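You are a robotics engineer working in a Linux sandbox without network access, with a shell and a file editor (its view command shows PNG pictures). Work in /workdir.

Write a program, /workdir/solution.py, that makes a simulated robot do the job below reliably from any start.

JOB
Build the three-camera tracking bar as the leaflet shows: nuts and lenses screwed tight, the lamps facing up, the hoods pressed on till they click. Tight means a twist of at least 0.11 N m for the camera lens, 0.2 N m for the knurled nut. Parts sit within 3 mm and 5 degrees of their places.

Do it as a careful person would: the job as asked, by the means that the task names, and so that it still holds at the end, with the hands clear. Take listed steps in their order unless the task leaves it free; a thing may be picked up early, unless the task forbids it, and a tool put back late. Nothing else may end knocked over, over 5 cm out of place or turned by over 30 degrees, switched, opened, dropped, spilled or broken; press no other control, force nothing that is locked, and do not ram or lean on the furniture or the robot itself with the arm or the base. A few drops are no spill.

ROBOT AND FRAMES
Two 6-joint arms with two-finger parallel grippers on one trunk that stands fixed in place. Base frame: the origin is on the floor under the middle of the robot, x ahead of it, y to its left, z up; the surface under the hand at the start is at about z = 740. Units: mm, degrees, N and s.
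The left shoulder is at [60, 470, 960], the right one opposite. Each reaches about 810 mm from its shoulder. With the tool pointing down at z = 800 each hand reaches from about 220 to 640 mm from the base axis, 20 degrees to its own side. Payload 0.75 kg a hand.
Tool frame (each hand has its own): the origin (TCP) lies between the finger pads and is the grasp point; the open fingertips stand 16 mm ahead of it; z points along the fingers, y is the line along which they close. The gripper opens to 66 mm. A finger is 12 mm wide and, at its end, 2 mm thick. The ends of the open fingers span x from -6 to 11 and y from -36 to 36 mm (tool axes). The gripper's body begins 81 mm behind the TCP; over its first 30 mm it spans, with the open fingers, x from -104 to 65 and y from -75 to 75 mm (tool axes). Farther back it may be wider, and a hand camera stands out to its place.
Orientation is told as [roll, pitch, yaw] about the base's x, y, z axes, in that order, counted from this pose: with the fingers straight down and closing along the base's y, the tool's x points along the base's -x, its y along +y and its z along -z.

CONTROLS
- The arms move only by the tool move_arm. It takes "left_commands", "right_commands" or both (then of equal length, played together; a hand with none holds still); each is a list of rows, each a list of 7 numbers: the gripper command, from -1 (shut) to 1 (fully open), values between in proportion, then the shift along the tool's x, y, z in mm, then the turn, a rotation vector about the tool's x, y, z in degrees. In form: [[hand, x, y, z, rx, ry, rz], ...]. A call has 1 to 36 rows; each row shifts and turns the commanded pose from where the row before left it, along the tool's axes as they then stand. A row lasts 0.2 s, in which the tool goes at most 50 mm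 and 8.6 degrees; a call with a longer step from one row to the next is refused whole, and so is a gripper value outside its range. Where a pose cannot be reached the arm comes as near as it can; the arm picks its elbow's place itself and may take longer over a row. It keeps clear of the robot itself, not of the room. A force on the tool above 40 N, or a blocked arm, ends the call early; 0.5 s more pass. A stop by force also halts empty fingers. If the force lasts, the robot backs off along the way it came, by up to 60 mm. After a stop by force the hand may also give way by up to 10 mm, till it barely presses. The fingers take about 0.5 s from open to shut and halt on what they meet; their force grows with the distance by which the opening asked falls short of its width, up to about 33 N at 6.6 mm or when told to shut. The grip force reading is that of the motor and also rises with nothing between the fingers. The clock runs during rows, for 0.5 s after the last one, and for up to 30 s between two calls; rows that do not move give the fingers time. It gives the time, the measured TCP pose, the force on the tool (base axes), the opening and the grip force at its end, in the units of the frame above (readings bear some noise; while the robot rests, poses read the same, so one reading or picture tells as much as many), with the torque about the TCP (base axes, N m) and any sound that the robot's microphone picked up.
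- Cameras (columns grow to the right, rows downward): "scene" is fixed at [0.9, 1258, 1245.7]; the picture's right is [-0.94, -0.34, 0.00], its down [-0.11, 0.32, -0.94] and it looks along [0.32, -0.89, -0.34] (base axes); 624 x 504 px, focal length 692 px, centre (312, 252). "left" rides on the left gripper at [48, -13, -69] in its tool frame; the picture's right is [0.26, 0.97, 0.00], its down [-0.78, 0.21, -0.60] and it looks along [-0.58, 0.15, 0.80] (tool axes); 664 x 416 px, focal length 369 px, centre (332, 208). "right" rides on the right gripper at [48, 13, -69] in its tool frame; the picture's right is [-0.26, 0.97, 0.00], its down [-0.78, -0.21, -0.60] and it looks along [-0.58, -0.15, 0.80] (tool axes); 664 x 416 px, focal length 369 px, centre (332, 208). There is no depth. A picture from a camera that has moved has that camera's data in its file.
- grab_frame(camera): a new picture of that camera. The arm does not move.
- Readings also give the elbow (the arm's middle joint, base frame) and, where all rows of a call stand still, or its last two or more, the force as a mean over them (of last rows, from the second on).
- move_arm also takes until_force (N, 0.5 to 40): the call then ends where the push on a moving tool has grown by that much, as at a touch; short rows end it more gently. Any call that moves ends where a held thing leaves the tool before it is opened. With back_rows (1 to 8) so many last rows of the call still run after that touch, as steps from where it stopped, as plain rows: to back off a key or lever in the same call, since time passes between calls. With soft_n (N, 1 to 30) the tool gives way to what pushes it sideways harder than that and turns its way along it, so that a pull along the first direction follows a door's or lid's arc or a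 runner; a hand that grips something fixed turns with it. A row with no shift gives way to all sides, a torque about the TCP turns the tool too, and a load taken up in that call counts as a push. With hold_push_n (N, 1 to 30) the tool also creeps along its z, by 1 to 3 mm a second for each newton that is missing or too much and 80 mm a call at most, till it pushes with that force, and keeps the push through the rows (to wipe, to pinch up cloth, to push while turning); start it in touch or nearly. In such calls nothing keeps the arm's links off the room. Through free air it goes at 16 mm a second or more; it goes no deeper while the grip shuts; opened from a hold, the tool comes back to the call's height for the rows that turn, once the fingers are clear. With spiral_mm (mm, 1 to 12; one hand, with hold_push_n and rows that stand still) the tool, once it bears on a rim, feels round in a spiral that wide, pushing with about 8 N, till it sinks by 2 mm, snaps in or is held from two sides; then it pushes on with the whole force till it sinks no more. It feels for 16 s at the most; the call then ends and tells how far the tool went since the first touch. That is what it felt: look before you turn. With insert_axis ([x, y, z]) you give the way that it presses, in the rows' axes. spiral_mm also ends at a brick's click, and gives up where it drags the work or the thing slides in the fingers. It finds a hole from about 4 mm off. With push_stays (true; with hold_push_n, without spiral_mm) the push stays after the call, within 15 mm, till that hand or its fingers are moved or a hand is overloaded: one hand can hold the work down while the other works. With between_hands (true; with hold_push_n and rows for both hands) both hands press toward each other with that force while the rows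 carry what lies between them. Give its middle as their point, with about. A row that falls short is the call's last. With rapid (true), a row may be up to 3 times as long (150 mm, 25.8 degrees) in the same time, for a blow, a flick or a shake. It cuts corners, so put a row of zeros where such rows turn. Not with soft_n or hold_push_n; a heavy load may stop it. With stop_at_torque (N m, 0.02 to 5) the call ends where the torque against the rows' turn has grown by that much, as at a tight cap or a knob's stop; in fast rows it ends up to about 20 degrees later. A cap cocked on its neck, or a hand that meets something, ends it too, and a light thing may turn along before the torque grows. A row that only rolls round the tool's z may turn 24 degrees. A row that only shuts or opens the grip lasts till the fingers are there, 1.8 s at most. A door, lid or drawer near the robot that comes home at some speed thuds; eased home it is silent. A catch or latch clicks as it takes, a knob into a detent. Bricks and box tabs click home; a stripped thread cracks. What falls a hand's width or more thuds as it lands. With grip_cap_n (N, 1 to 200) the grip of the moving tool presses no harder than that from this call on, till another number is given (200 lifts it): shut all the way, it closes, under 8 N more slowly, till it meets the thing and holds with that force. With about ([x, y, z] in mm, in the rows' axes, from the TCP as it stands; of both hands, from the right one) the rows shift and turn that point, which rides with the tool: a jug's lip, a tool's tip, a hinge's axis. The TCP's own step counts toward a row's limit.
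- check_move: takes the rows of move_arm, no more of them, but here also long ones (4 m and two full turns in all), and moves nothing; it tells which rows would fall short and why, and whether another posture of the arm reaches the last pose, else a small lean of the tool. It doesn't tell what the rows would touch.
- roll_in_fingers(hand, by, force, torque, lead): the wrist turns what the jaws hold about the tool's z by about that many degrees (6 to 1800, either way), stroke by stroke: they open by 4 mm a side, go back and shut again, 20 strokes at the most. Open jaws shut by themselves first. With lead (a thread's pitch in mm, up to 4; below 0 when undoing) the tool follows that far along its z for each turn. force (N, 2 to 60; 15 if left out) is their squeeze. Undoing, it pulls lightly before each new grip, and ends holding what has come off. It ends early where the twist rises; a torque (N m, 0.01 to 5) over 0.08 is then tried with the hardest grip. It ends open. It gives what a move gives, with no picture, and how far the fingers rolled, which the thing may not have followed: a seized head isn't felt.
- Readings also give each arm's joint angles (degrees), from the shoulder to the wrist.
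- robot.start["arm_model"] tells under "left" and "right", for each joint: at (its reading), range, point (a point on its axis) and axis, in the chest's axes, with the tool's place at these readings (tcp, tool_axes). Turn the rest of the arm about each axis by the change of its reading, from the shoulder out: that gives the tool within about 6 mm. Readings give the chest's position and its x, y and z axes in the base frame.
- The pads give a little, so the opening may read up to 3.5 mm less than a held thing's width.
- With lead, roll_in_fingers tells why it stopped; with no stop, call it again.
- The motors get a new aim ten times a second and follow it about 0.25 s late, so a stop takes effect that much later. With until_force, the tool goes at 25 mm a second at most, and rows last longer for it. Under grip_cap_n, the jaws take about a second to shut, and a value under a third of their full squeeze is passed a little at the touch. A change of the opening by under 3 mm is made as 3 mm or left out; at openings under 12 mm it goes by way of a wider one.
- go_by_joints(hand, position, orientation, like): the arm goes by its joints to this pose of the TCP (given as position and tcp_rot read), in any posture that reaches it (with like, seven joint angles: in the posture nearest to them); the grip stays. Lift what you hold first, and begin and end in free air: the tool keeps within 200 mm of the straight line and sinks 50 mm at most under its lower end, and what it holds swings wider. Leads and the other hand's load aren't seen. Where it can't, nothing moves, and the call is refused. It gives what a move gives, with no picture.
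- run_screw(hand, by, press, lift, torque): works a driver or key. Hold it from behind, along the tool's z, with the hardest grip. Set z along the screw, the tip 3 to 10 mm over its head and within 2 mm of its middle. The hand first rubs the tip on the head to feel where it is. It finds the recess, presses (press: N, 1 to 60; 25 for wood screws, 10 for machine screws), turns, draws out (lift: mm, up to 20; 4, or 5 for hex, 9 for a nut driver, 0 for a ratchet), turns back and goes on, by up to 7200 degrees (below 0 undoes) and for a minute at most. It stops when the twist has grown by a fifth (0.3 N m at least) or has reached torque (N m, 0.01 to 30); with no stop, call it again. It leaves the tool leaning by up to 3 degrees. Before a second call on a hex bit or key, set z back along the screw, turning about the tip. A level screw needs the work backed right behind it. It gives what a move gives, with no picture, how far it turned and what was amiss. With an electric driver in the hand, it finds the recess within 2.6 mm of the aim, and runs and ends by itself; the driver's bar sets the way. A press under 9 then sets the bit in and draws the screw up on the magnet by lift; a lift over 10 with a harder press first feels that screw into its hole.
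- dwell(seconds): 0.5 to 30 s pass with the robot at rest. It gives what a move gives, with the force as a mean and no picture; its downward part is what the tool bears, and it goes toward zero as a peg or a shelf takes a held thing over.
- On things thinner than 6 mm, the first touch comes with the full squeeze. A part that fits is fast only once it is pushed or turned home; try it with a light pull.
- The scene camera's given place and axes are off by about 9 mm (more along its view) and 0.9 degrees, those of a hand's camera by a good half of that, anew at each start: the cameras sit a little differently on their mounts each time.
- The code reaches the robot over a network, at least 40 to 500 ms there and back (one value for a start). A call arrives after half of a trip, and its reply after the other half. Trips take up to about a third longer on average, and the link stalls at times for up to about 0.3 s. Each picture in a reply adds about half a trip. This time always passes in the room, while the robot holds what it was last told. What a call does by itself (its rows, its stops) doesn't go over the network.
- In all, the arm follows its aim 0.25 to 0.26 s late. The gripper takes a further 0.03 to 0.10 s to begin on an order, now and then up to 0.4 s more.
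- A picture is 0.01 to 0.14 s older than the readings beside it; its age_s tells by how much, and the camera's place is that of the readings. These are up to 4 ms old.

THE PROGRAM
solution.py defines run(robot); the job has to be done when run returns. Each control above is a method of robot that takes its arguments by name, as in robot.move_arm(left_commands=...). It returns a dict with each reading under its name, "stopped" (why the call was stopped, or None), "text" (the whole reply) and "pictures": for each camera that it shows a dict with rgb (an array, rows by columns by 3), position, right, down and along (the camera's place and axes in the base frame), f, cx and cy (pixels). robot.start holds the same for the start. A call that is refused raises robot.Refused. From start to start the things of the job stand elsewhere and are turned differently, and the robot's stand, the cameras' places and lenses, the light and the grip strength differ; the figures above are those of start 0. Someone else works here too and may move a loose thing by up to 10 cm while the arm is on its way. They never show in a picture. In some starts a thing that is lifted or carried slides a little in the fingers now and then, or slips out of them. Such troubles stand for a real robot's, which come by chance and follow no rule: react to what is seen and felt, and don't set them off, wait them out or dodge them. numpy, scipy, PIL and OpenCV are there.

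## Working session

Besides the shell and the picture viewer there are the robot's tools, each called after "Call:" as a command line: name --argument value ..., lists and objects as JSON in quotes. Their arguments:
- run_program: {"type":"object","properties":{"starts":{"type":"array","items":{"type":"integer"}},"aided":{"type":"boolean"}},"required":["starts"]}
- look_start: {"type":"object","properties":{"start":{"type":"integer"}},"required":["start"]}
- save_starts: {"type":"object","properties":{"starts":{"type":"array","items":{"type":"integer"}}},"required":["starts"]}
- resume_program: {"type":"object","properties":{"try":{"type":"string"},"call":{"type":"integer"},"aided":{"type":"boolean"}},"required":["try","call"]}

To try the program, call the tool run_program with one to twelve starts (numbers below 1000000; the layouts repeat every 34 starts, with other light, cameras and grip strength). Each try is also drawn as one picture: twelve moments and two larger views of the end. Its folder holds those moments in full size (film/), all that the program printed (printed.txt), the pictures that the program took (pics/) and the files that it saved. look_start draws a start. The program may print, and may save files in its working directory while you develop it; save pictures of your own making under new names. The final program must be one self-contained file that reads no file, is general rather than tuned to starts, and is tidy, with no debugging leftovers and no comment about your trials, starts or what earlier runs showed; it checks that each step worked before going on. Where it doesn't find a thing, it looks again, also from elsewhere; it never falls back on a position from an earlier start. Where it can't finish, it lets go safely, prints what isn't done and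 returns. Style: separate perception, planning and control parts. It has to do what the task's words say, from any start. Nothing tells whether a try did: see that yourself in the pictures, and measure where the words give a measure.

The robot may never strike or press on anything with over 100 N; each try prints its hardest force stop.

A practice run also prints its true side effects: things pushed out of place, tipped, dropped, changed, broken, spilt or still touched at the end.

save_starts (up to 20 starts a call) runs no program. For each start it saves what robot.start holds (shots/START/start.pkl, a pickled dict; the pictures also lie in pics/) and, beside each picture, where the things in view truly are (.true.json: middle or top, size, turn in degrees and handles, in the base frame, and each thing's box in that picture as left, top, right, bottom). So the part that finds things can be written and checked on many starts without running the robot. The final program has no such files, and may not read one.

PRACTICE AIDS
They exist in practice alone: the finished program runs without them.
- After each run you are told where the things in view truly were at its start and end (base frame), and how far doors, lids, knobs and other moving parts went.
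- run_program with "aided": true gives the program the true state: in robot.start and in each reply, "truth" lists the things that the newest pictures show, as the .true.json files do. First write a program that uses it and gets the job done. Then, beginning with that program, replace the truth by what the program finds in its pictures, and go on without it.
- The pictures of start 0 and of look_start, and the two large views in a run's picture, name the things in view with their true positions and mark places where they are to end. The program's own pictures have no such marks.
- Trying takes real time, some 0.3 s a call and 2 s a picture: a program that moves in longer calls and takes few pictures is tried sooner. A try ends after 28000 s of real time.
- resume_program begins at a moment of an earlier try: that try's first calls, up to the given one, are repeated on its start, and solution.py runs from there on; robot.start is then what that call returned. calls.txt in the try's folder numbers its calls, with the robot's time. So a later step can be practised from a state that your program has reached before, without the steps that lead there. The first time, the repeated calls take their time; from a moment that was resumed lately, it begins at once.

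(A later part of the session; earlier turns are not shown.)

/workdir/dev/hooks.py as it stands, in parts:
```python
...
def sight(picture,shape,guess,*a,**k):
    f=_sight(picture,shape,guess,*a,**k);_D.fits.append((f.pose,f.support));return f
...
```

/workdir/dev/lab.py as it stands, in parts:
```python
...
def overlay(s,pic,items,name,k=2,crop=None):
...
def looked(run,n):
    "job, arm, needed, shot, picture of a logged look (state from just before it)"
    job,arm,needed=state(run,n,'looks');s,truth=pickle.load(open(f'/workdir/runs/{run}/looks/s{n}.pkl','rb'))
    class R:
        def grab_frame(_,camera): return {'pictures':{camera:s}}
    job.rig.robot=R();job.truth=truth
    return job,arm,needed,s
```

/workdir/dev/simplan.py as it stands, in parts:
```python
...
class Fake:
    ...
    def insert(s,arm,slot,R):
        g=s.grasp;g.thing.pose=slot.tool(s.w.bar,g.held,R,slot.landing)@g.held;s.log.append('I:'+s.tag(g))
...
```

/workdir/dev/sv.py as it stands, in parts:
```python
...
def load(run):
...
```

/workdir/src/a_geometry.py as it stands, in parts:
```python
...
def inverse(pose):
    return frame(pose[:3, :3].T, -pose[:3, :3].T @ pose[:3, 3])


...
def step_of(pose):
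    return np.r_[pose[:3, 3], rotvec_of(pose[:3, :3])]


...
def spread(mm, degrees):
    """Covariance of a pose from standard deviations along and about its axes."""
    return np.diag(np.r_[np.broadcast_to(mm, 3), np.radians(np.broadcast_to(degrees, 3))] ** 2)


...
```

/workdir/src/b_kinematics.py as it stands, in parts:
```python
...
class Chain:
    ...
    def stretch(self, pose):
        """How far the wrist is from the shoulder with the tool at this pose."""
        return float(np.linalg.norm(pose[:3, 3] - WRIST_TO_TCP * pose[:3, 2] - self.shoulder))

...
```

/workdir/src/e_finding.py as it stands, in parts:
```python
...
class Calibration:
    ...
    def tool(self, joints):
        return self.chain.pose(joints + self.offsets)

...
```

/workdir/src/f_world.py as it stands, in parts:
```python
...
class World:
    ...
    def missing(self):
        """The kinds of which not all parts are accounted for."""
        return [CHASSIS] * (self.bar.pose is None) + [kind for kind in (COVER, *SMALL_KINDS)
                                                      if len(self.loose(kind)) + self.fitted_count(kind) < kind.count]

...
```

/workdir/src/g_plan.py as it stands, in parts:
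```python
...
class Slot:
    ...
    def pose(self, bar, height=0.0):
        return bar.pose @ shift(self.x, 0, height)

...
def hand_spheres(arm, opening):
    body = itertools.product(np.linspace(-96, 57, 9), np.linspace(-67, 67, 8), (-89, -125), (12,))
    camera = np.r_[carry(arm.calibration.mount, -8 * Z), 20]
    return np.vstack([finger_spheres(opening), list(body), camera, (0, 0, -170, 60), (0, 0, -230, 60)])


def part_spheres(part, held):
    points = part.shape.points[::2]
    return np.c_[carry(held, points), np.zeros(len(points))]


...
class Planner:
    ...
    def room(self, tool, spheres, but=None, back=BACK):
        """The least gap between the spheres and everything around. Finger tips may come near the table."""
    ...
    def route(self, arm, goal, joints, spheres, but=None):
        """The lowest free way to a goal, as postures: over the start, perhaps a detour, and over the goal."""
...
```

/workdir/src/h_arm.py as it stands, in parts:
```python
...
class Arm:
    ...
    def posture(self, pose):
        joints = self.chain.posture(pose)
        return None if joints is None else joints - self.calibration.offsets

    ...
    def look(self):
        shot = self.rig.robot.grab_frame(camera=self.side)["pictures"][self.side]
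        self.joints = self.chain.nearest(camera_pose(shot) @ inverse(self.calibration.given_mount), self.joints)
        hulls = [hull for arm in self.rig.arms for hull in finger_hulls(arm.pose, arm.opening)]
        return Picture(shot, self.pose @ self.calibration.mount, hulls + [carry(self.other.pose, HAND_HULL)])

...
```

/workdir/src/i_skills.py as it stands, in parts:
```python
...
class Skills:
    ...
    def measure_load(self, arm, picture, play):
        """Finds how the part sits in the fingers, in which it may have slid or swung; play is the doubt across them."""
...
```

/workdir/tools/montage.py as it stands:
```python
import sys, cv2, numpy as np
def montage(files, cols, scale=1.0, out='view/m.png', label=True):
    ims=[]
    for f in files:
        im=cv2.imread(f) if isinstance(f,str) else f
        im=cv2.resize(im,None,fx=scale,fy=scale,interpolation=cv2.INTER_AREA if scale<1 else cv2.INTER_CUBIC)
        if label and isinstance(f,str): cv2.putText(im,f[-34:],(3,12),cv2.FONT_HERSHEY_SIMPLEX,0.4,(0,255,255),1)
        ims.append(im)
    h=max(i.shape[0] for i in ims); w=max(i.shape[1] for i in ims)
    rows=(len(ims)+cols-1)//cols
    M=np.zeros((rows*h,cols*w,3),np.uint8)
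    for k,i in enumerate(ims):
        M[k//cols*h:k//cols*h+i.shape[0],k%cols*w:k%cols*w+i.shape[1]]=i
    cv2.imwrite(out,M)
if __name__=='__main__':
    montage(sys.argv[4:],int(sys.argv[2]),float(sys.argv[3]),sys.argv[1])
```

```bash
cd /workdir && cat > /tmp/t.py <<'E'
import sys;sys.path.insert(0,'/workdir/dev')
from lab import *
j,a,need,s=looked('030_start1',183);j.skills.look(a,*need);L=j.rig.arms[0];slot=j.steps[1][0];bar=j.world.bar
goal=slot.tool(bar,L.held,L.pose[:3,:3],72);sp=np.vstack([hand_spheres(L,L.opening),part_spheres(L.load,L.held)])
print(L.pose[:3,3],goal[:3,3],L.chain.stretch(goal),[k.name for k in j.world.missing()])
P=j.planner.route(L,goal,L.posture(goal),sp,L.load)
for q in P: print((L.calibration.tool(q)@L.held)[:3,3])
for q in np.linspace(P[0],P[-1],9):
    T=L.calibration.tool(q);print((T@L.held)[:3,3],j.planner.room(T,sp,L.load),j.planner.room(T,part_spheres(L.load,L.held),L.load))
E
python /tmp/t.py; python tools/montage.py view/m.png 2 1.0 runs/030_start0/d0162.jpg runs/030_start0/d0172.jpg runs/030_start0/d0166.jpg runs/030_start24/d0$(grep -m3 "look.*chassis" runs/030_start24/out.txt | tail -1 | awk '{printf "%03d",$2}').jpg; sed -n 56,70p runs/030_start24/out.txt | cut -c1-200; grep -n "drag" runs/030_start24/joints.txt | head -12 | cut -c1-220
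```

```text
[517.4  38.1 773.1] [427.3 -27.5 844.1] 573.4515660400158 []
[517.4  38.3 810. ]
[427.3 -27.3 811.8]
[517.4  38.3 810. ] 51.158229012294385 51.158229012294385
[507.   28.9 810.3] 43.63749406840391 43.63749406840391
[496.4  19.8 810.5] 36.46764983161914 36.46764983161914
[485.4  11.1 810.7] 26.695805448862416 26.695805448862416
[474.3   2.7 811. ] 17.888978225633558 17.888978225633558
[462.8  -5.4 811.2] 12.721716066878347 12.721716066878347
[451.2 -13.  811.4] 12.689124069322226 12.689124069322226
[439.4 -20.4 811.6] 18.12397843210827 18.12397843210827
[427.3 -27.3 811.8] 28.017869016422544 28.017869016422544
    look 77 l lens s0.90 [376.6 428.5 757.5] y-59.4 t0.2 |T [377.0, 426.0, 757.0] y123.0 t0
== call 77 t 179 real 200 step camera x3 missing []
  MOVE left chassis [485.3 126.9 749.9] lean 0 twist 0.0 yaw -0 -> drag [437.  120.  749.9] yaw -0
    look 79 l chassis s0.93 [481.7 126.3 747.7] y89.0 t0.2 |T [487.0, 126.0, 770.0] y-90.0 t0
      settle 2 calls [-0.   0.3 -1.5]
    taken open 40.7 off [-0.5  0.1  2.1] F [-1.2 -0.6  8.1]
    look 88 l chassis s0.91 [458.2 127.2 748.1] y94.7 t0.3 |T [464.0, 127.0, 770.0] y-85.0 t0
== call 88 t 203 real 226 step camera x3 missing []
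  MOVE left chassis [458.2 127.2 748.1] lean 0 twist 0.0 yaw 5 -> drag [437.  120.  748.1] yaw -0
    look 90 l chassis s0.93 [458.5 127.4 747.6] y94.8 t0.2 |T [464.0, 127.0, 770.0] y-85.0 t0
      settle 0 calls [ 0.2 -0.7  1.2]
    taken open 40.7 off [ 0.3 -0.4 -0.7] F [-0.8  2.   3.4]
    look 97 l chassis s0.91 [458.4 127.3 747.8] y94.8 t0.2 |T [464.0, 127.0, 770.0] y-85.0 t0
== call 97 t 218 real 244 step camera x3 missing []
  MOVE left chassis [458.4 127.3 747.8] lean 0 twist 0.0 yaw 5 -> drag [437.  120.  747.8] yaw -0
58:84 l make.drag.glide                  n9 q [ 24.08  32.65 102.32   3.17  43.2   25.25] lead [ 1.65 -1.21  0.81 -0.24  0.63 -0.6 ] p [447.8 287.  767.9] F [13.7 -1.6 -5.3] o 41.1
59:85 l drag.let_go.relax                n2 q [ 24.13  32.67 102.35   2.98  43.1   25.53] lead [-0.05 -0.02 -0.03  0.2   0.11 -0.28] p [448.  287.  767.6] F [ 1.6 -1.6  8.7] o 41.1
60:86 l drag.let_go.open_to              n3 q [ 23.77  32.63 102.44   2.85  42.87  25.56] lead [ 0.31  0.02 -0.12  0.32  0.33 -0.31] p [449.5 289.6 767.6] F [ 1.4 -1.   7. ] o 56.1
61:87 l drag.let_go.glide                n7 q [ 23.53  27.28 102.09   2.66  49.11  25.47] lead [-0.12 -1.03 -0.6   0.06  0.13  0.23] p [447.4 293.  808.6] F [ 1.  -0.5 -5.4] o 57.2
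65:93 l make.drag.glide                  n8 q [ 24.38  32.36 102.12   2.37  44.    27.35] lead [ 1.58 -0.96  0.88 -0.03  0.1  -1.86] p [447.4 286.8 770.8] F [11.6 -3.2 -5.2] o 40.7
66:94 l drag.let_go.relax                n2 q [ 24.39  32.36 102.14   2.38  43.98  27.25] lead [-0.   -0.   -0.02 -0.    0.02  0.1 ] p [447.3 286.8 770.7] F [-0.1 -0.5  0.6] o 40.7
67:95 l drag.let_go.open_to              n3 q [ 24.39  32.37 102.15   2.31  43.87  27.3 ] lead [-0.01 -0.01 -0.03  0.06  0.13  0.05] p [447.6 286.8 770.6] F [ 0.  -0.8  0.5] o 56.8
68:96 l drag.let_go.glide                n7 q [ 24.35  27.28 101.03   2.22  50.69  27.52] lead [ 0.03 -1.18 -0.01  0.15 -0.38 -0.17] p [446.8 287.8 812.8] F [-1.   0.8 -4. ] o 56.8
75:105 l make.drag.glide                  n8 q [ 24.31  32.71 101.95   2.84  44.22  26.76] lead [ 1.48 -0.85  0.8  -0.13 -0.05 -1.93] p [446.4 286.6 768.8] F [12.3 -3.1 -5.7] o 40.9
76:106 l drag.let_go.relax                n2 q [ 24.33  32.68 102.05   2.85  44.16  26.77] lead [-0.02  0.04 -0.1  -0.    0.06 -0.02] p [446.  286.6 768.7] F [-2.6  0.9 -2.3] o 40.9
77:107 l drag.let_go.open_to              n3 q [ 24.32  32.7  101.99   2.53  44.42  26.89] lead [-0.01  0.01 -0.04  0.32 -0.2  -0.14] p [445.9 287.6 768.7] F [ 1.7 -1.4 -0.9] o 57.0
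78:108 l drag.let_go.glide                n7 q [ 24.31  27.34 101.19   2.36  51.11  26.91] lead [-0.01 -0.84 -0.43  0.23 -0.21 -0.09] p [444.3 288.9 811.8] F [-1.2  0.9 -5.4] o 57.0
```

View /workdir/view/m.png

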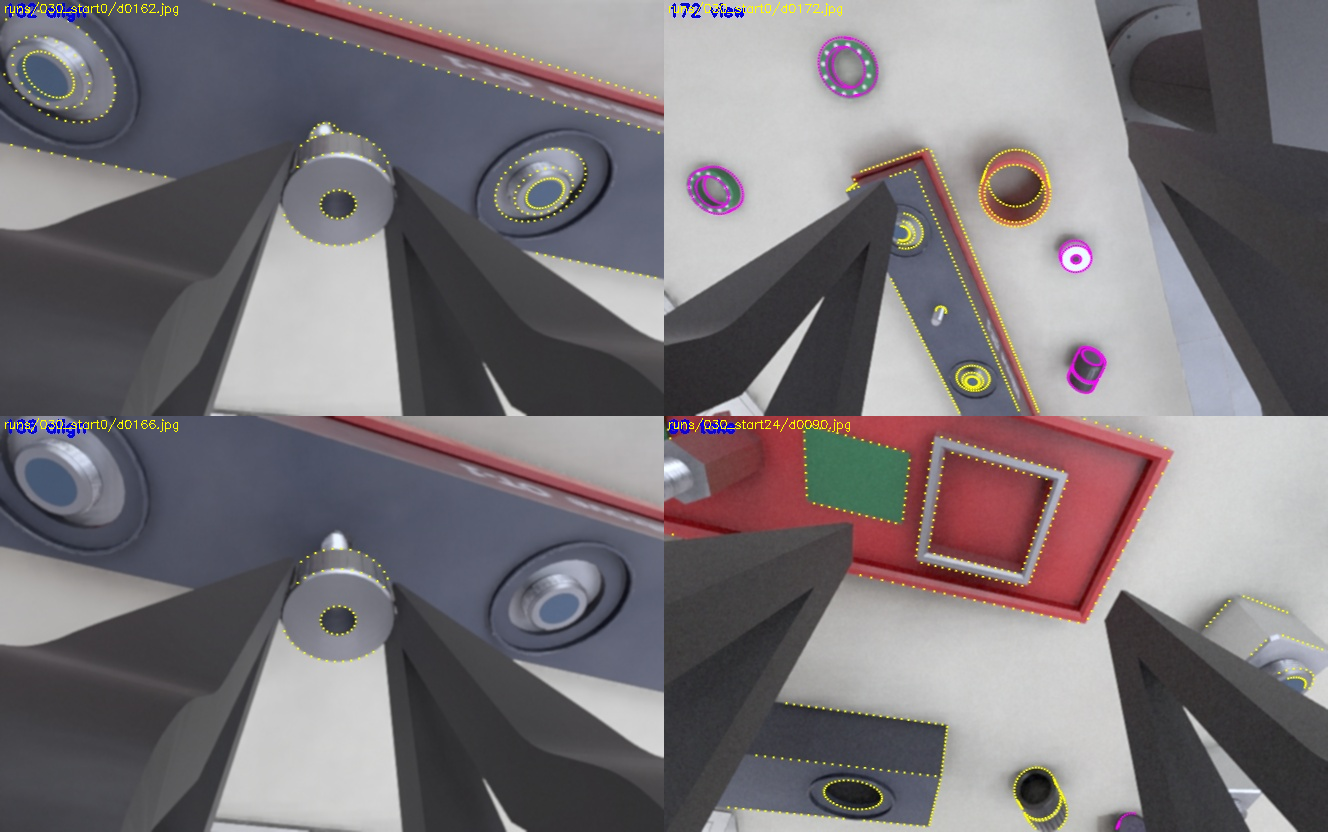

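```bash
cd /workdir && cat > /tmp/t.py <<'E'
import sys;sys.path.insert(0,'/workdir/dev')
from lab import *
def show(run,n,name):
    j,a,need,s=looked(run,n);bar=j.world.bar;g=bar.pose.copy();p=a.look()
    hid=[]
    if a.load: a.load.pose=a.pose@a.held;j.skills.measure_load(a,p,.6);hid=[(a.load.shape,a.load.pose)]
    for sl in (0,12):
        f=sight(p,bar.shape,g,spread((4,4,2),(.4,.4,1.5)),slide=sl,hidden_by=hid);print(f.support,f.count,step_of(inverse(g)@f.pose)*[1,1,1,57,57,57])
    overlay(s,p,[(bar.shape,f.pose,hid)],name,2,(0,0,664,330))
show('030_start0',166,'view/a.png');show('030_start7',int(sys.argv[1]),'view/b.png')
cv2.imwrite('view/m.png',np.vstack([cv2.imread('view/a.png'),cv2.imread('view/b.png')]))
E
grep -n "chassis lost" runs/030_start7/out.txt | head -3 | cut -c1-100; python /tmp/t.py $(grep "look.*chassis lost" runs/030_start7/out.txt | head -1 | awk '{print $2}')
```

```text
158:    - gone chassis lost
159:    look 217 l chassis lost ; nut s0.95 [431.5  60.7 819.2] y59.8 t2.1 |T [432.0, 62.0, 818.0] y
175:    - gone chassis lost
0.6664127160430693 305 [ 0.1 -0.2 -0.  -0.3 -0.1  0. ]
0.666307911740813 305 [ 0.1 -0.2 -0.  -0.3 -0.1  0. ]
0.3755412705697669 243 [-0.9  2.2  0.9  0.1 -0.3 -0.1]
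0.44165739008041227 255 [ 2.3  2.4 -0.5  0.   0.1  0.3]
```

View /workdir/view/m.png

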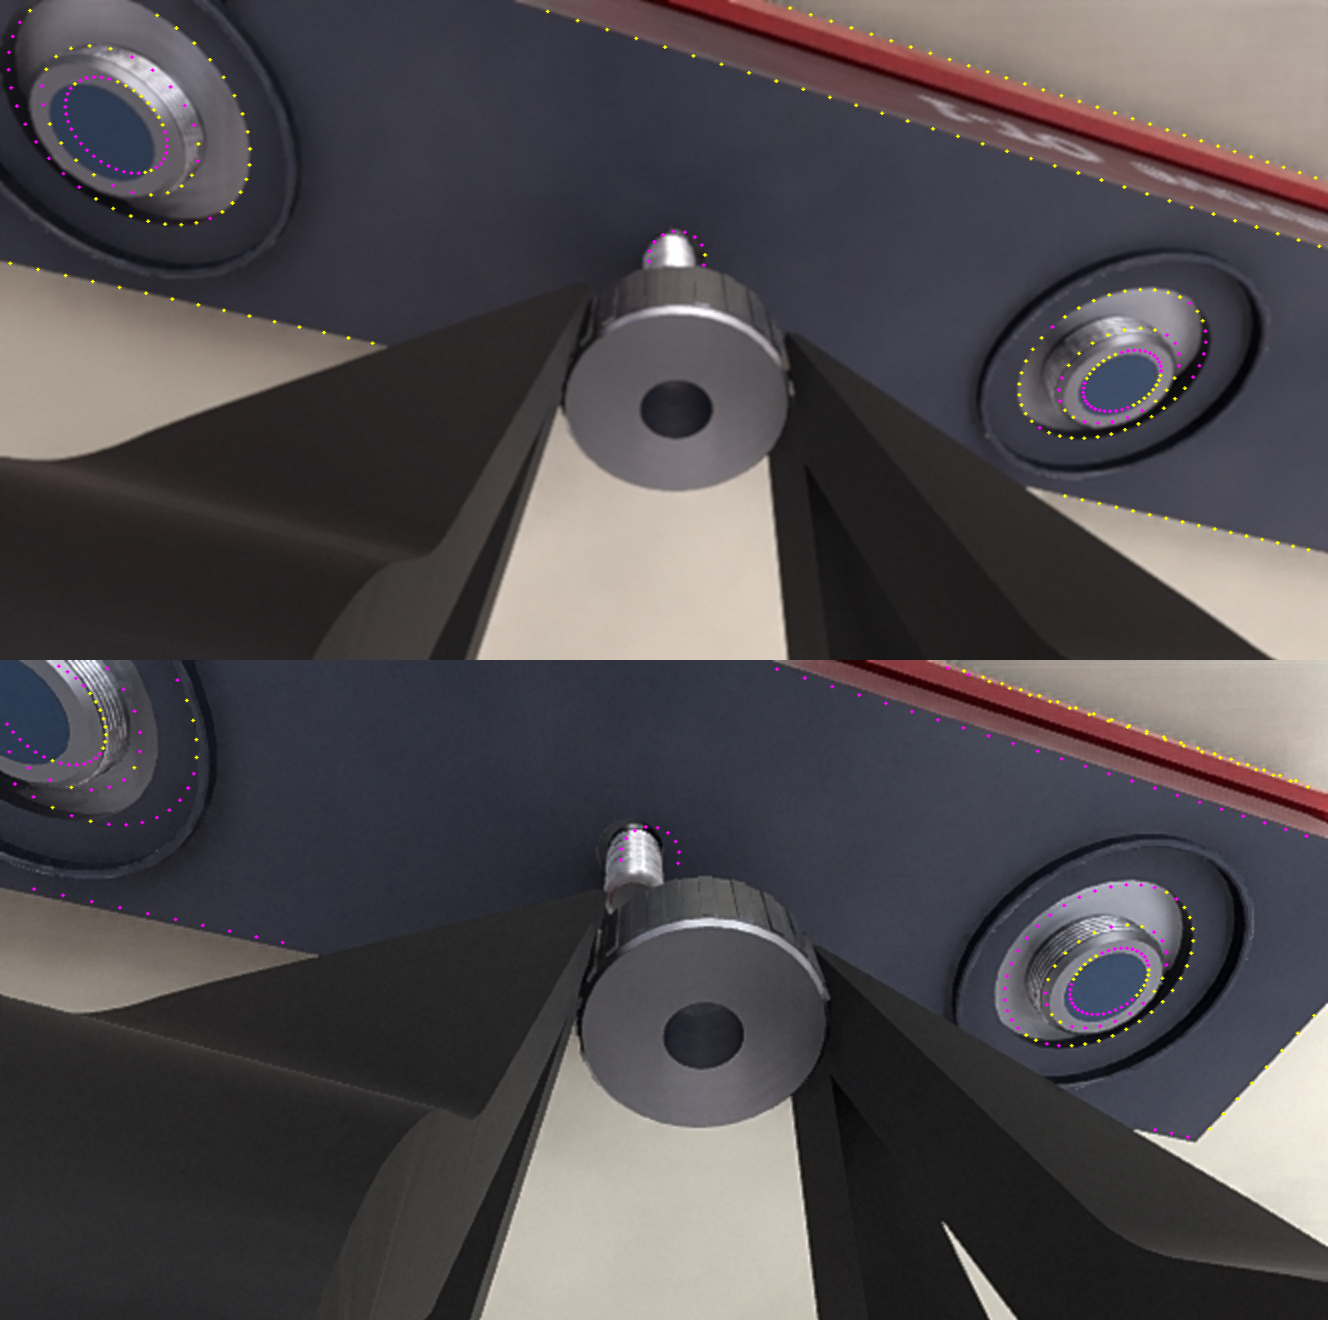

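```bash
cd /workdir && sed -n '/step nut/,$p' runs/030_start2/out.txt | grep -v "^==\|    look.*view" | sed 's/ |T \[[^]]*\] y[-0-9.]* t[0-9]*//g' | cut -c1-230 | head -62; sed -n '/step nut/,$p' runs/030_start14/out.txt | grep -v "^==" | sed 's/ |T \[[^]]*\] y[-0-9.]* t[0-9]*//g' | grep -v "look" | cut -c1-230 | head -44
```

```text
  MOVE right nut [311.3  94.1 748.6] lean 20 twist 0 yaw 61 -> ('slot', -80.0) [ 429.8 -124.7  798. ] yaw -0
    look 234 r nut s0.78 [312.5  91.2 746.6] y-4.3 t0.0
      settle 2 calls [ 0.   0.4 -0.6]
    taken open 25.7 off [ 0.1 -0.1  0.8] F [ -4.  -10.9   2.2]
    look 240 r chassis s0.68 [432.5 -46.  746.7] y87.6 t0.3 ; nut s0.98 [ 428.  -122.3  824.6] y-59.9 t1.0
         rel [-76.6   1.8  77.2] tilt 0.8 yaw 0.00 T [-77.1   0.8] 76.0 held [ 8.   0.1 18.8] open 25.7
      settle 3 calls [ 0.4  0.1 -0.1]
    look 244 r chassis s0.75 [433.3 -45.9 746.8] y87.5 t0.4 ; nut s1.00 [ 430.7 -125.6  814.4] y-60.1 t0.7
         rel [-79.8  -0.6  66.9] tilt 0.9 yaw -0.00 T [-80.   -1.6] 66.0 held [ 7.9  0.1 19. ] open 25.7
      sink True [-79.8  -0.6  66.9] [-82.5   3.3  62. ] [-82.2   2.4  60.6] [-80.2   1.2  58. ] [-80.2   1.1  55.7] F [ 0.6 -0.3  3.9]
      sink True [-80.2   1.1  55.7] [-79.7   1.   52.3] [-79.8   0.9  52.3] F [-1.3 -1.1  7.5]
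      press 4 [-79.8   0.9  52.3] -> [-79.8   0.9  52.3] F [-0.8  0.   8. ]
    look 252 r chassis s0.71 [433.7 -46.4 746.7] y87.4 t0.3 ; nut s0.97 [ 429.6 -125.9  799.8] y-59.8 t0.3
         rel [-79.7   0.6  52.3] tilt 0.2 yaw -0.00 T [-80.1  -0.7] 51.0 held [ 7.9  0.1 19.1] open 25.7
    look 256 r chassis s0.76 [432.6 -46.2 746.6] y87.5 t0.4 ; nut s0.90 [ 428.9 -125.8  800.2] y-59.8 t0.1
         rel [-79.8   0.6  52.7] tilt 0.3 yaw -0.00 T [-80.1  -0.4] 51.0
  FASTEN nut -80.0
    look 258 r chassis s0.76 [432.3 -46.1 746.5] y87.7 t0.3 ; nut s0.93 [ 428.6 -126.3  801.6] y-59.8 t0.0
         rel [-80.4   0.2  54.4] tilt 0.3 yaw -0.00 T [-80.1  -0.2] 51.0
  SETBACK <run_path>.Setback: the nut does not rest in its place
  MOVE right nut [ 428.6 -126.3  801.6] lean 20 twist 0 yaw 45 -> ('slot', 80.0) [435.2  33.9 797.8] yaw 45
    look 260 r nut s0.90 [ 429.3 -126.9  801.1] y-59.8 t0.0
      settle 2 calls [0.7 0.3 0.4]
    taken open 25.6 off [-0.8 -0.5 -0.2] F [-2.  -3.   4.5]
    look 266 r chassis s0.90 [432.2 -47.3 746.2] y87.4 t0.4 ; nut s1.00 [437.5  34.1 820.7] y-59.5 t1.0
         rel [81.3 -2.1 74.1] tilt 0.8 yaw 0.00 T [82.1 -1.3] 72.0 held [ 7.9  0.2 22.3] open 25.6
      settle 5 calls [-0.3  0.3  0.7]
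    look 272 r chassis s0.89 [432.1 -47.2 746. ] y87.4 t0.5 ; nut s0.97 [434.9  33.1 814.5] y-59.9 t0.4
         rel [80.3  0.3 68.1] tilt 0.1 yaw -0.00 T [81.1  0.7] 66.0 held [ 8.   0.2 22.2] open 25.6
      sink True [80.3  0.3 68.1] [80.5 -0.7 68.9] [79.7  0.1 66.8] [77.2  1.2 61.5] [78.8  0.3 58.3] [78.9  0.6 55.7] F [-5.7 -8.6  3.1]
      sink True [78.9  0.6 55.7] [79.3  0.6 53. ] [79.3  0.5 53. ] [79.4  0.4 52.9] F [-3.5 -4.3  7.8]
      press 4 [79.4  0.4 52.9] -> [79.2  0.5 53. ] F [2.1 3.5 6.6]
    look 282 r chassis s0.85 [432.6 -47.1 745.9] y87.4 t0.6 ; nut s1.00 [435.   32.2 799.5] y-60.1 t0.8
         rel [79.1  0.8 53.5] tilt 1.1 yaw -0.00 T [80.1 -0.3] 51.0 held [ 8.   0.2 22.2] open 25.4
    look 286 r chassis s1.00 [432.2 -43.8 745.9] y87.3 t0.6 ; nut s0.88 [434.6  32.1 800.1] y-60.1 t0.1
         rel [75.7  0.7 54.2] tilt 0.6 yaw 0.00 T [80.1 -0.3] 51.0
  MOVE right nut [434.6  32.1 800.1] lean 20 twist 0 yaw 60 -> ('slot', -80.0) [ 428.  -123.4  797.8] yaw -0
    look 288 r nut s0.90 [434.8  31.8 800.5] y-60.1 t0.1
      settle 1 calls [-0.5  0.1  2.1]
    taken open 25.9 off [-0.7 -0.4 -2. ] F [ -7.9 -11.2   1.7]
    - gone chassis lost
    look 293 r chassis lost ; nut s0.97 [ 428.8 -125.2  823.1] y-120.3 t0.3
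  SETBACK <run_path>.Setback: the chassis is not seen where it should be
    + new chassis s0.89 [431.1 -45.4 745.7] y87.6 t0.3
    look 297 l 
    look 300 r nut s0.94 [349.2  22.2 760.3] y-60.2 t2.1
      press 3 [74.  82.6  2.1] -> [74.5 81.9  2.1] F [ 0.8  3.3 10. ]
    look 306 r nut s0.85 [354.6  31.5 748.5] y-60.1 t0.1
  MOVE right nut [354.6  31.5 748.5] lean 10 twist 0 yaw 60 -> ('slot', -80.0) [ 430.3 -127.   796.8] yaw -0
    look 308 r nut s0.78 [354.8  32.9 747.2] y-54.0 t0.0
      settle 1 calls [0.  0.5 0.1]
    taken open 25.9 off [-2.2 -0.1  0.1] F [-1.4 -3.8  1.5]
    look 313 r chassis s0.70 [431.  -46.3 747.1] y87.2 t0.3 ; nut s0.97 [ 427.8 -126.3  821.5] y-120.1 t0.9
         rel [-80.2  -0.2  73.7] tilt 0.8 yaw -0.00 T [-80.1  -0.9] 73.0 held [ 7.   0.2 19.7] open 25.9
      settle 3 calls [-0.3 -0.7 -1.7]
    look 317 r chassis s0.67 [431.3 -46.2 747.5] y87.2 t0.1 ; nut s0.97 [ 427.2 -126.6  813.1] y-120.0 t0.4
         rel [-80.5   0.3  65. ] tilt 0.3 yaw 0.00 T [-81.  -1.] 64.0 held [ 7.1  0.3 19.7] open 25.9
      sink True [-80.5   0.3  65. ] [-81.6   0.6  61.6] [-81.3   0.3  59.7] [-80.6   0.5  57.7] [-80.7   0.7  55.4] F [2.2 1.  3.2]
      sink True [-80.7   0.7  55.4] [-80.2   0.8  52.2] [-80.2   0.6  52.1] F [ 2.3  3.7 10.7]
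      press 4 [-80.2   0.6  52.1] -> [-80.3   0.6  52.1] F [3.8 5.9 9.8]
    look 325 r chassis s0.73 [431.8 -46.9 747. ] y87.0 t0.3 ; nut s0.97 [ 427.2 -126.5  800.4] y-119.5 t0.7
         rel [-79.9   0.7  52.6] tilt 0.5 yaw 0.00 T [-80.   -1.2] 51.0 held [ 7.3  0.3 19.5] open 25.9
  MOVE left nut [573.3 316.8 750.8] lean 20 twist 0 yaw -21 -> ('slot', -80.0) [435.8 -44.  798.8] yaw -45
      settle 1 calls [-0.2 -1.  -1.1]
    taken open 25.5 off [-0.9 -1.5  1.1] F [-5.4  0.7  3.4]
         rel [-79.6  -2.1  70.4] tilt 1.7 yaw 0.00 T [-79.   -2.2] 69.0 held [ 6.9 -0.3 21.3] open 25.5
      settle 5 calls [ 0.9 -1.4  4.6]
         rel [-81.6   0.7  71.9] tilt 1.0 yaw 0.00 T [-81.    0.8] 70.0 held [ 7.  -0.3 21.2] open 25.5
      settle 2 calls [-0.6 -0.2  2.1]
         rel [-80.7   2.1  70. ] tilt 0.4 yaw -0.00 T [-80.    1.8] 68.0 held [ 7.  -0.3 21.2] open 25.5
      settle 3 calls [0.5 0.2 1.5]
         rel [-80.1   1.2  68.8] tilt 0.4 yaw 0.00 T [-80.    0.8] 67.0 held [ 6.9 -0.3 21.2] open 25.5
      sink True [-80.1   1.2  68.8] [-80.1  -2.5  67.8] [-79.    0.6  63.6] [-79.5   0.2  62. ] [-79.9  -0.3  59.8] [-79.9  -0.7  57.2] [-79.9  -0.6  56.6] F [-6.6 10.5  0.7]
      sink True [-79.9  -0.6  56.6] [-79.8  -1.   52.4] [-79.7  -1.   52.4] [-79.7  -1.   52.4] [-79.8  -1.1  52.4] [-79.7  -1.   52.4] [-79.7  -1.   52.4] [-79.7  -1.   52.5] [-79.8  -0.9  52.5] [-79.8  -0.9  52.5] [-79.7  -0.9  
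      press 4 [-79.7  -1.   52.4] -> [-79.7  -0.9  52.5] F [ 2.5 -3.3  9.2]
         rel [-80.    0.6  53.6] tilt 1.1 yaw -0.00 T [-80.   -0.2] 51.0 held [ 6.5 -0.3 21.5] open 25.5
         rel [-80.4  -0.1  67.7] tilt 1.3 yaw 0.00 T [-80.   -0.6] 66.0 held [ 6.6 -0.3 21.3] open 25.5
      settle 5 calls [-0.8  0.2  2.1]
         rel [-79.6   3.   69.9] tilt 0.7 yaw 0.00 T [-79.    2.3] 68.0 held [ 6.7 -0.3 21.2] open 25.5
      settle 5 calls [ 0.   0.7 -0.5]
         rel [-79.4   1.1  67.1] tilt 0.6 yaw -0.00 T [-79.    0.4] 65.0 held [ 6.6 -0.3 21.4] open 25.5
      sink True [-79.4   1.1  67.1] [-80.2  -3.6  67.9] [-78.4  -0.8  62.2] [-79.1  -0.8  58.1] [-80.   -1.2  56.5] F [-3.5  5.5  1.9]
      sink False [-80.   -1.2  56.5] [-79.5  -1.7  53.5] [-79.6  -1.7  53.5] [-79.6  -1.7  53.5] [-79.6  -1.6  53.6] [-79.6  -1.7  53.6] F [-10.1  13.8   9.2]
      wiggle 1.5 -> [-79.7  -1.6  53.3] F [-1.1  3.  10. ]
      sink False [-79.7  -1.6  53.3] [-79.7  -1.4  53.3] [-79.8  -1.5  53.4] [-79.8  -1.5  53.4] [-79.7  -1.5  53.4] [-79.7  -1.4  53.5] [-79.7  -1.3  53.5] [-79.8  -1.5  53.4] [-79.6  -1.3  53.4] [-79.6  -1.2  53.4] [-79.6  -1.2 
      wiggle 2.5 -> [-79.6  -0.9  52.6] F [ 4.7 -6.   9. ]
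      sink True [-79.6  -0.9  52.6] [-79.6  -0.7  52.7] [-79.5  -0.7  52.7] [-79.6  -0.7  52.7] [-79.6  -0.7  52.7] [-79.5  -0.7  52.7] [-79.5  -0.7  52.7] [-79.5  -0.7  52.7] [-79.6  -0.6  52.7] [-79.4  -0.6  52.6] [-79.4  -0.5  
      press 4 [-79.2  -0.1  52.7] -> [-79.1  -0.1  52.7] F [-6.5  9.4  7.8]
         rel [-79.1   1.1  54.5] tilt 4.1 yaw -0.00 T [-80.    0.3] 51.0 held [ 6.2 -0.3 19.5] open 25.5
         rel [-79.9  -0.   67.6] tilt 1.3 yaw -0.00 T [-80.    0.2] 65.0 held [ 5.4 -0.3 20.2] open 25.5
      settle 3 calls [ 0.2  0.3 -2. ]
         rel [-79.9   1.4  65.4] tilt 0.6 yaw 0.00 T [-80.    2.3] 63.0 held [ 5.2 -0.4 20.5] open 25.5
      sink True [-79.9   1.4  65.4] [-78.8  -1.3  56.6] F [ 12.  -17.3  -1.7]
      sink False [-78.8  -1.3  56.6] [-79.5  -0.7  56.6] [-79.7  -1.4  53.6] F [ 10.2 -13.7   6.4]
      wiggle 1.5 -> [-79.5  -1.2  53.5] F [ 4.3 -5.3  3.5]
      sink False [-79.5  -1.2  53.5] F [ 4.3 -5.3  3.5]
      wiggle 2.5 -> [-79.   -0.8  52.9] F [-3.1  5.6  2.6]
      sink True [-79.   -0.8  52.9] F [-3.1  5.6  2.6]
      press 4 [-79.   -0.8  52.9] -> [-79.   -0.9  52.9] F [-6.1 10.9  5.3]
         rel [-79.9   0.4  53.7] tilt 1.2 yaw -0.00 T [-80.    0.4] 51.0 held [ 4.7 -0.3 20.1] open 25.5
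         rel [-78.5   1.1  70.4] tilt 1.6 yaw -0.00 T [-78.   1.] 68.0 held [ 4.9 -0.3 20. ] open 25.5
      settle 5 calls [-0.  -1.   4.1]
         rel [-81.5   2.   71.1] tilt 0.3 yaw -0.00 T [-81.    2.1] 68.0 held [ 5.  -0.3 19.9] open 25.5
      settle 5 calls [-1.4  1.4 -2. ]
         rel [-79.    3.2  65.3] tilt 0.3 yaw -0.00 T [-79.    3.2] 63.0 held [ 4.9 -0.3 20. ] open 25.5
      settle 5 calls [-0.5 -0.2 -0.4]
```

```bash
cd /workdir && awk '$1>=239 && $1<=251' runs/030_start2/joints.txt | sed 's/insert\.//; s/  */ /g' | cut -c1-200; echo; n=$(grep -n "sink" runs/030_start14/joints.txt | awk -F'[: ]' '$2>400{print $2; exit}'); awk -v n=$n '$1>=n-16 && $1<=n+14' runs/030_start14/joints.txt | sed 's/insert\.//; s/  */ /g' | cut -c1-200
```

```text
239 r make.go n16 q [ 50.2 30.94 92.02 -24.44 44.92 62.51] lead [-0.27 -0.93 0.7 -1.1 0.01 0.82] p [ 429. -122.5 837. ] F [ 5.9 8.6 -4. ] o 25.7
241 r align.settle n5 q [ 49.91 31.43 93.26 -25.93 43.24 63.93] lead [-0.12 0.85 -0.07 -0.11 0.26 -0.02] p [ 430.6 -127.5 828.3] F [-1.3 -1.3 1.3] o 25.7
242 r align.settle n4 q [ 49.9 31.51 93.33 -26.04 42.93 63.95] lead [-0.1 0.54 -0.15 0.41 -0.01 -0.38] p [ 431. -127.3 827.5] F [-0.6 -3.4 1.7] o 25.7
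243 r align.settle n4 q [ 49.92 31.54 93.49 -25.97 42.32 64.07] lead [-0.13 0.52 -0.31 0.31 0.4 -0.44] p [ 430.9 -125.9 826.8] F [1.4 2.4 0.6] o 25.7
245 r lower.sink.ease_to n3 q [ 49.88 31.91 93.62 -25.28 42.85 63.47] lead [-0.03 0.66 -0.33 -0.36 -0.43 0.17] p [ 427.8 -128.3 822.1] F [-3.2 -2.5 2.2] o 25.7
246 r lower.sink.ease_to n3 q [ 49.84 32.07 93.72 -25.55 42.35 63.52] lead [ 0.05 0.85 -0.07 -0.66 -0.67 0.83] p [ 428.7 -128.1 820.7] F [-4. -3.9 6.1] o 25.7
247 r lower.sink.ease_to n3 q [ 49.92 32.46 93.72 -26.05 41.53 64.18] lead [-0.08 0.8 0.14 -0.09 -0.12 0.2 ] p [ 429.8 -126.3 818.1] F [1.8 2. 2.9] o 25.7
248 r lower.sink.ease_to n3 q [ 49.89 32.68 93.85 -26.16 41.11 64.34] lead [ 0.03 0.87 -0.02 -0.4 0.1 0.45] p [ 429.9 -126.3 815.8] F [ 0.6 -0.3 3.9] o 25.7
249 r lower.sink.ease_to n5 q [ 49.95 33.06 93.97 -26.5 40.55 64.8 ] lead [-0.06 1.07 0.04 -0.17 0.1 0.23] p [ 429.9 -125.9 812.4] F [1.8 3.7 5.5] o 25.7
250 r lower.sink.ease_to n5 q [ 50.02 32.97 94.24 -26.98 40.22 65.11] lead [-0.07 1.37 0.01 0.06 0.3 0.23] p [ 429.9 -126. 812.3] F [-1.3 -1.1 7.5] o 25.7
251 r lower.press.ease_to n5 q [ 49.99 32.93 94.31 -26.93 40.09 65.05] lead [0.03 1.22 0.64 0.13 0.26 0.06] p [ 429.9 -126. 812.4] F [-0.8 0. 8. ] o 25.7

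385 l lower.sink.ease_to n3 q [55.64 54.71 50.77 -6.11 55.41 8.89] lead [ 0.02 0.44 0.08 0.4 -0.03 -0.64] p [434.6 -40.6 818.3] F [-9.1 11.2 1.3] o 25.5
386 l lower.sink.ease_to n3 q [55.68 54.92 50.71 -6.17 55.06 8.98] lead [-0.03 0.64 0.07 0.52 0.09 -0.75] p [434.9 -41.5 816.7] F [-3.5 5.5 1.9] o 25.5
387 l lower.sink.ease_to n5 q [55.59 55.42 50.26 -6.08 55.3 8.84] lead [ 0.08 0.69 0.46 0.29 -0.39 -0.51] p [435.5 -41.1 813.7] F [-9.7 15.7 4.8] o 25.5
388 l lower.sink.ease_to n5 q [55.61 55.45 50.2 -6.13 55.35 8.97] lead [-0.02 0.94 0.11 0.64 -0.07 -0.85] p [435.5 -41.2 813.7] F [-8.7 15.5 5.9] o 25.5
389 l lower.sink.ease_to n5 q [55.51 55.62 49.82 -5.76 55.7 8.54] lead [ 0.1 1.04 0.57 0.23 -0.22 -0.39] p [435.7 -41.2 813.6] F [ 0.7 -2.1 10.2] o 25.5
390 l lower.sink.ease_to n5 q [55.47 55.87 49.24 -5.59 56.31 8.47] lead [ 0.03 1.06 0.83 0.45 -0.35 -0.57] p [435.6 -41.2 813.7] F [-3.4 6.5 8. ] o 25.5
391 l lower.sink.ease_to n5 q [55.42 55.87 49.25 -5.41 56.28 8.22] lead [ 0.05 1.34 0.26 0.41 0.26 -0.44] p [435.7 -41.2 813.7] F [-10.1 13.8 9.2] o 25.5
392 l lower.wiggle n17 q [55.36 56.19 48.6 -5.15 56.89 8.18] lead [ 0.06 0.83 1.33 0.29 -0.26 -0.4 ] p [435.8 -41.3 813.4] F [-1.1 3. 10. ] o 25.5
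393 l lower.sink.ease_to n5 q [55.27 56.75 47.35 -4.75 58.13 7.8 ] lead [ 0.09 0.52 1.37 0.15 -1.13 -0.27] p [435.8 -41.4 813.5] F [-11.5 17.2 6.4] o 25.5
394 l lower.sink.ease_to n5 q [55.23 57.11 46.57 -4.58 58.83 7.73] lead [ 0.04 0.51 0.79 0.33 -0.74 -0.47] p [436. -41.6 813.5] F [-12.5 18.3 6. ] o 25.5
395 l lower.sink.ease_to n5 q [55.23 57.11 46.57 -4.58 58.83 7.73] lead [ 0. 0.88 0. 0.48 0.06 -0.59] p [436. -41.6 813.5] F [-3. 5.4 6.9] o 25.5
396 l lower.sink.ease_to n5 q [55.21 57.42 45.9 -4.51 59.49 7.64] lead [ 0.02 0.83 0.83 0.42 -0.52 -0.5 ] p [436.1 -41.6 813.5] F [-3. 5.5 7.8] o 25.5
397 l lower.sink.ease_to n5 q [55.22 57.52 45.66 -4.53 59.74 7.74] lead [-0.01 0.99 0.36 0.51 -0.14 -0.67] p [436. -41.6 813.6] F [-8.9 15.4 7.2] o 25.5
398 l lower.sink.ease_to n5 q [55.15 57.69 45.27 -4.23 60.12 7.5 ] lead [ 0.08 1.09 0.61 0.21 -0.17 -0.44] p [436. -41.6 813.6] F [-9. 15. 6.2] o 25.5
399 l lower.sink.ease_to n5 q [55.13 57.87 44.93 -4.21 60.38 7.46] lead [ 0.01 1.19 0.62 0.45 -0.05 -0.55] p [436.2 -41.7 813.5] F [ 0.6 -0.7 8.6] o 25.5
400 l lower.sink.ease_to n5 q [55.12 58.28 44.04 -4.12 61.26 7.36] lead [ 0.01 1.04 1.24 0.42 -0.6 -0.49] p [436.2 -41.7 813.6] F [-9.4 14.9 8.2] o 25.5
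401 l lower.sink.ease_to n5 q [55.16 58.65 43.25 -4.22 61.99 7.5 ] lead [-0.04 0.93 1.03 0.58 -0.54 -0.71] p [436.1 -41.8 813.6] F [-9.1 15.1 7.2] o 25.5
402 l lower.sink.ease_to n5 q [55.15 59.02 42.45 -4.16 62.72 7.42] lead [ 0.01 0.82 0.99 0.4 -0.72 -0.6 ] p [436.2 -41.9 813.6] F [-11.2 16.8 6.7] o 25.5
403 l lower.sink.ease_to n5 q [55.15 59.11 42.25 -4.14 62.92 7.41] lead [-0. 1. 0.32 0.43 -0.24 -0.65] p [436.1 -41.9 813.6] F [-10.9 16.7 5.6] o 25.5
404 l lower.sink.ease_to n5 q [55.1 59.51 41.41 -3.95 63.65 7.23] lead [ 0.05 0.87 1.07 0.24 -0.6 -0.48] p [436.3 -42. 813.6] F [-10.9 15.8 7.2] o 25.5
405 l lower.sink.ease_to n5 q [55.07 59.59 41.23 -3.82 63.83 7.13] lead [ 0.03 1.06 0.33 0.29 -0.21 -0.51] p [436.2 -42. 813.6] F [-10.3 14.4 4.9] o 25.5
406 l lower.sink.ease_to n5 q [55.05 59.93 40.48 -3.73 64.53 6.95] lead [ 0.02 0.99 1.01 0.31 -0.56 -0.38] p [436.1 -42. 813.7] F [-10.4 15.9 7.5] o 25.5
407 l lower.sink.ease_to n5 q [55.01 59.92 40.51 -3.61 64.5 6.86] lead [ 0.03 1.28 0.19 0.26 0.05 -0.36] p [436.1 -42. 813.7] F [-12. 16.8 7.1] o 25.5
408 l lower.sink.ease_to n5 q [55.01 59.92 40.52 -3.64 64.49 6.97] lead [ 0. 1.54 0.38 0.4 0.1 -0.51] p [436.2 -41.9 813.6] F [-9.3 13.6 9.1] o 25.5
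409 l lower.wiggle n17 q [55.01 60.27 39.96 -3.6 64.88 6.55] lead [-0. 0.8 1.23 0.31 -0.21 -0.01] p [436.2 -42.1 812.7] F [ 4.7 -6. 9. ] o 25.5
410 l lower.sink.ease_to n5 q [55.05 60.66 39.12 -3.67 65.65 6.58] lead [-0.04 0.6 0.95 0.43 -0.81 -0.15] p [436.1 -42.2 812.9] F [-10.4 14.2 5.1] o 25.5
411 l lower.sink.ease_to n5 q [55.06 60.8 38.83 -3.68 65.9 6.68] lead [-0.01 0.69 0.29 0.33 -0.38 -0.22] p [436.1 -42.2 812.9] F [-12.9 19.2 4.2] o 25.5
412 l lower.sink.ease_to n5 q [55.01 61.1 38.21 -3.53 66.4 6.55] lead [ 0.04 0.59 0.67 0.16 -0.63 -0.1 ] p [436.2 -42.3 812.8] F [-13.4 19.3 4.9] o 25.5
413 l lower.sink.ease_to n5 q [55.01 61.1 38.21 -3.53 66.4 6.55] lead [ 0. 0.82 0. 0.3 -0.12 -0.19] p [436.2 -42.3 812.8] F [-8.2 11.3 4.9] o 25.5
414 l lower.sink.ease_to n5 q [55.04 61.72 36.91 -3.6 67.5 6.65] lead [-0.03 0.39 1.41 0.38 -1.17 -0.29] p [436.2 -42.4 812.8] F [-2.7 5.9 7.2] o 25.5
415 l lower.sink.ease_to n5 q [55.04 61.86 36.62 -3.58 67.75 6.62] lead [ 0. 0.68 0.29 0.29 -0.39 -0.28] p [436.2 -42.4 812.8] F [-11.7 19.1 3.7] o 25.5
```

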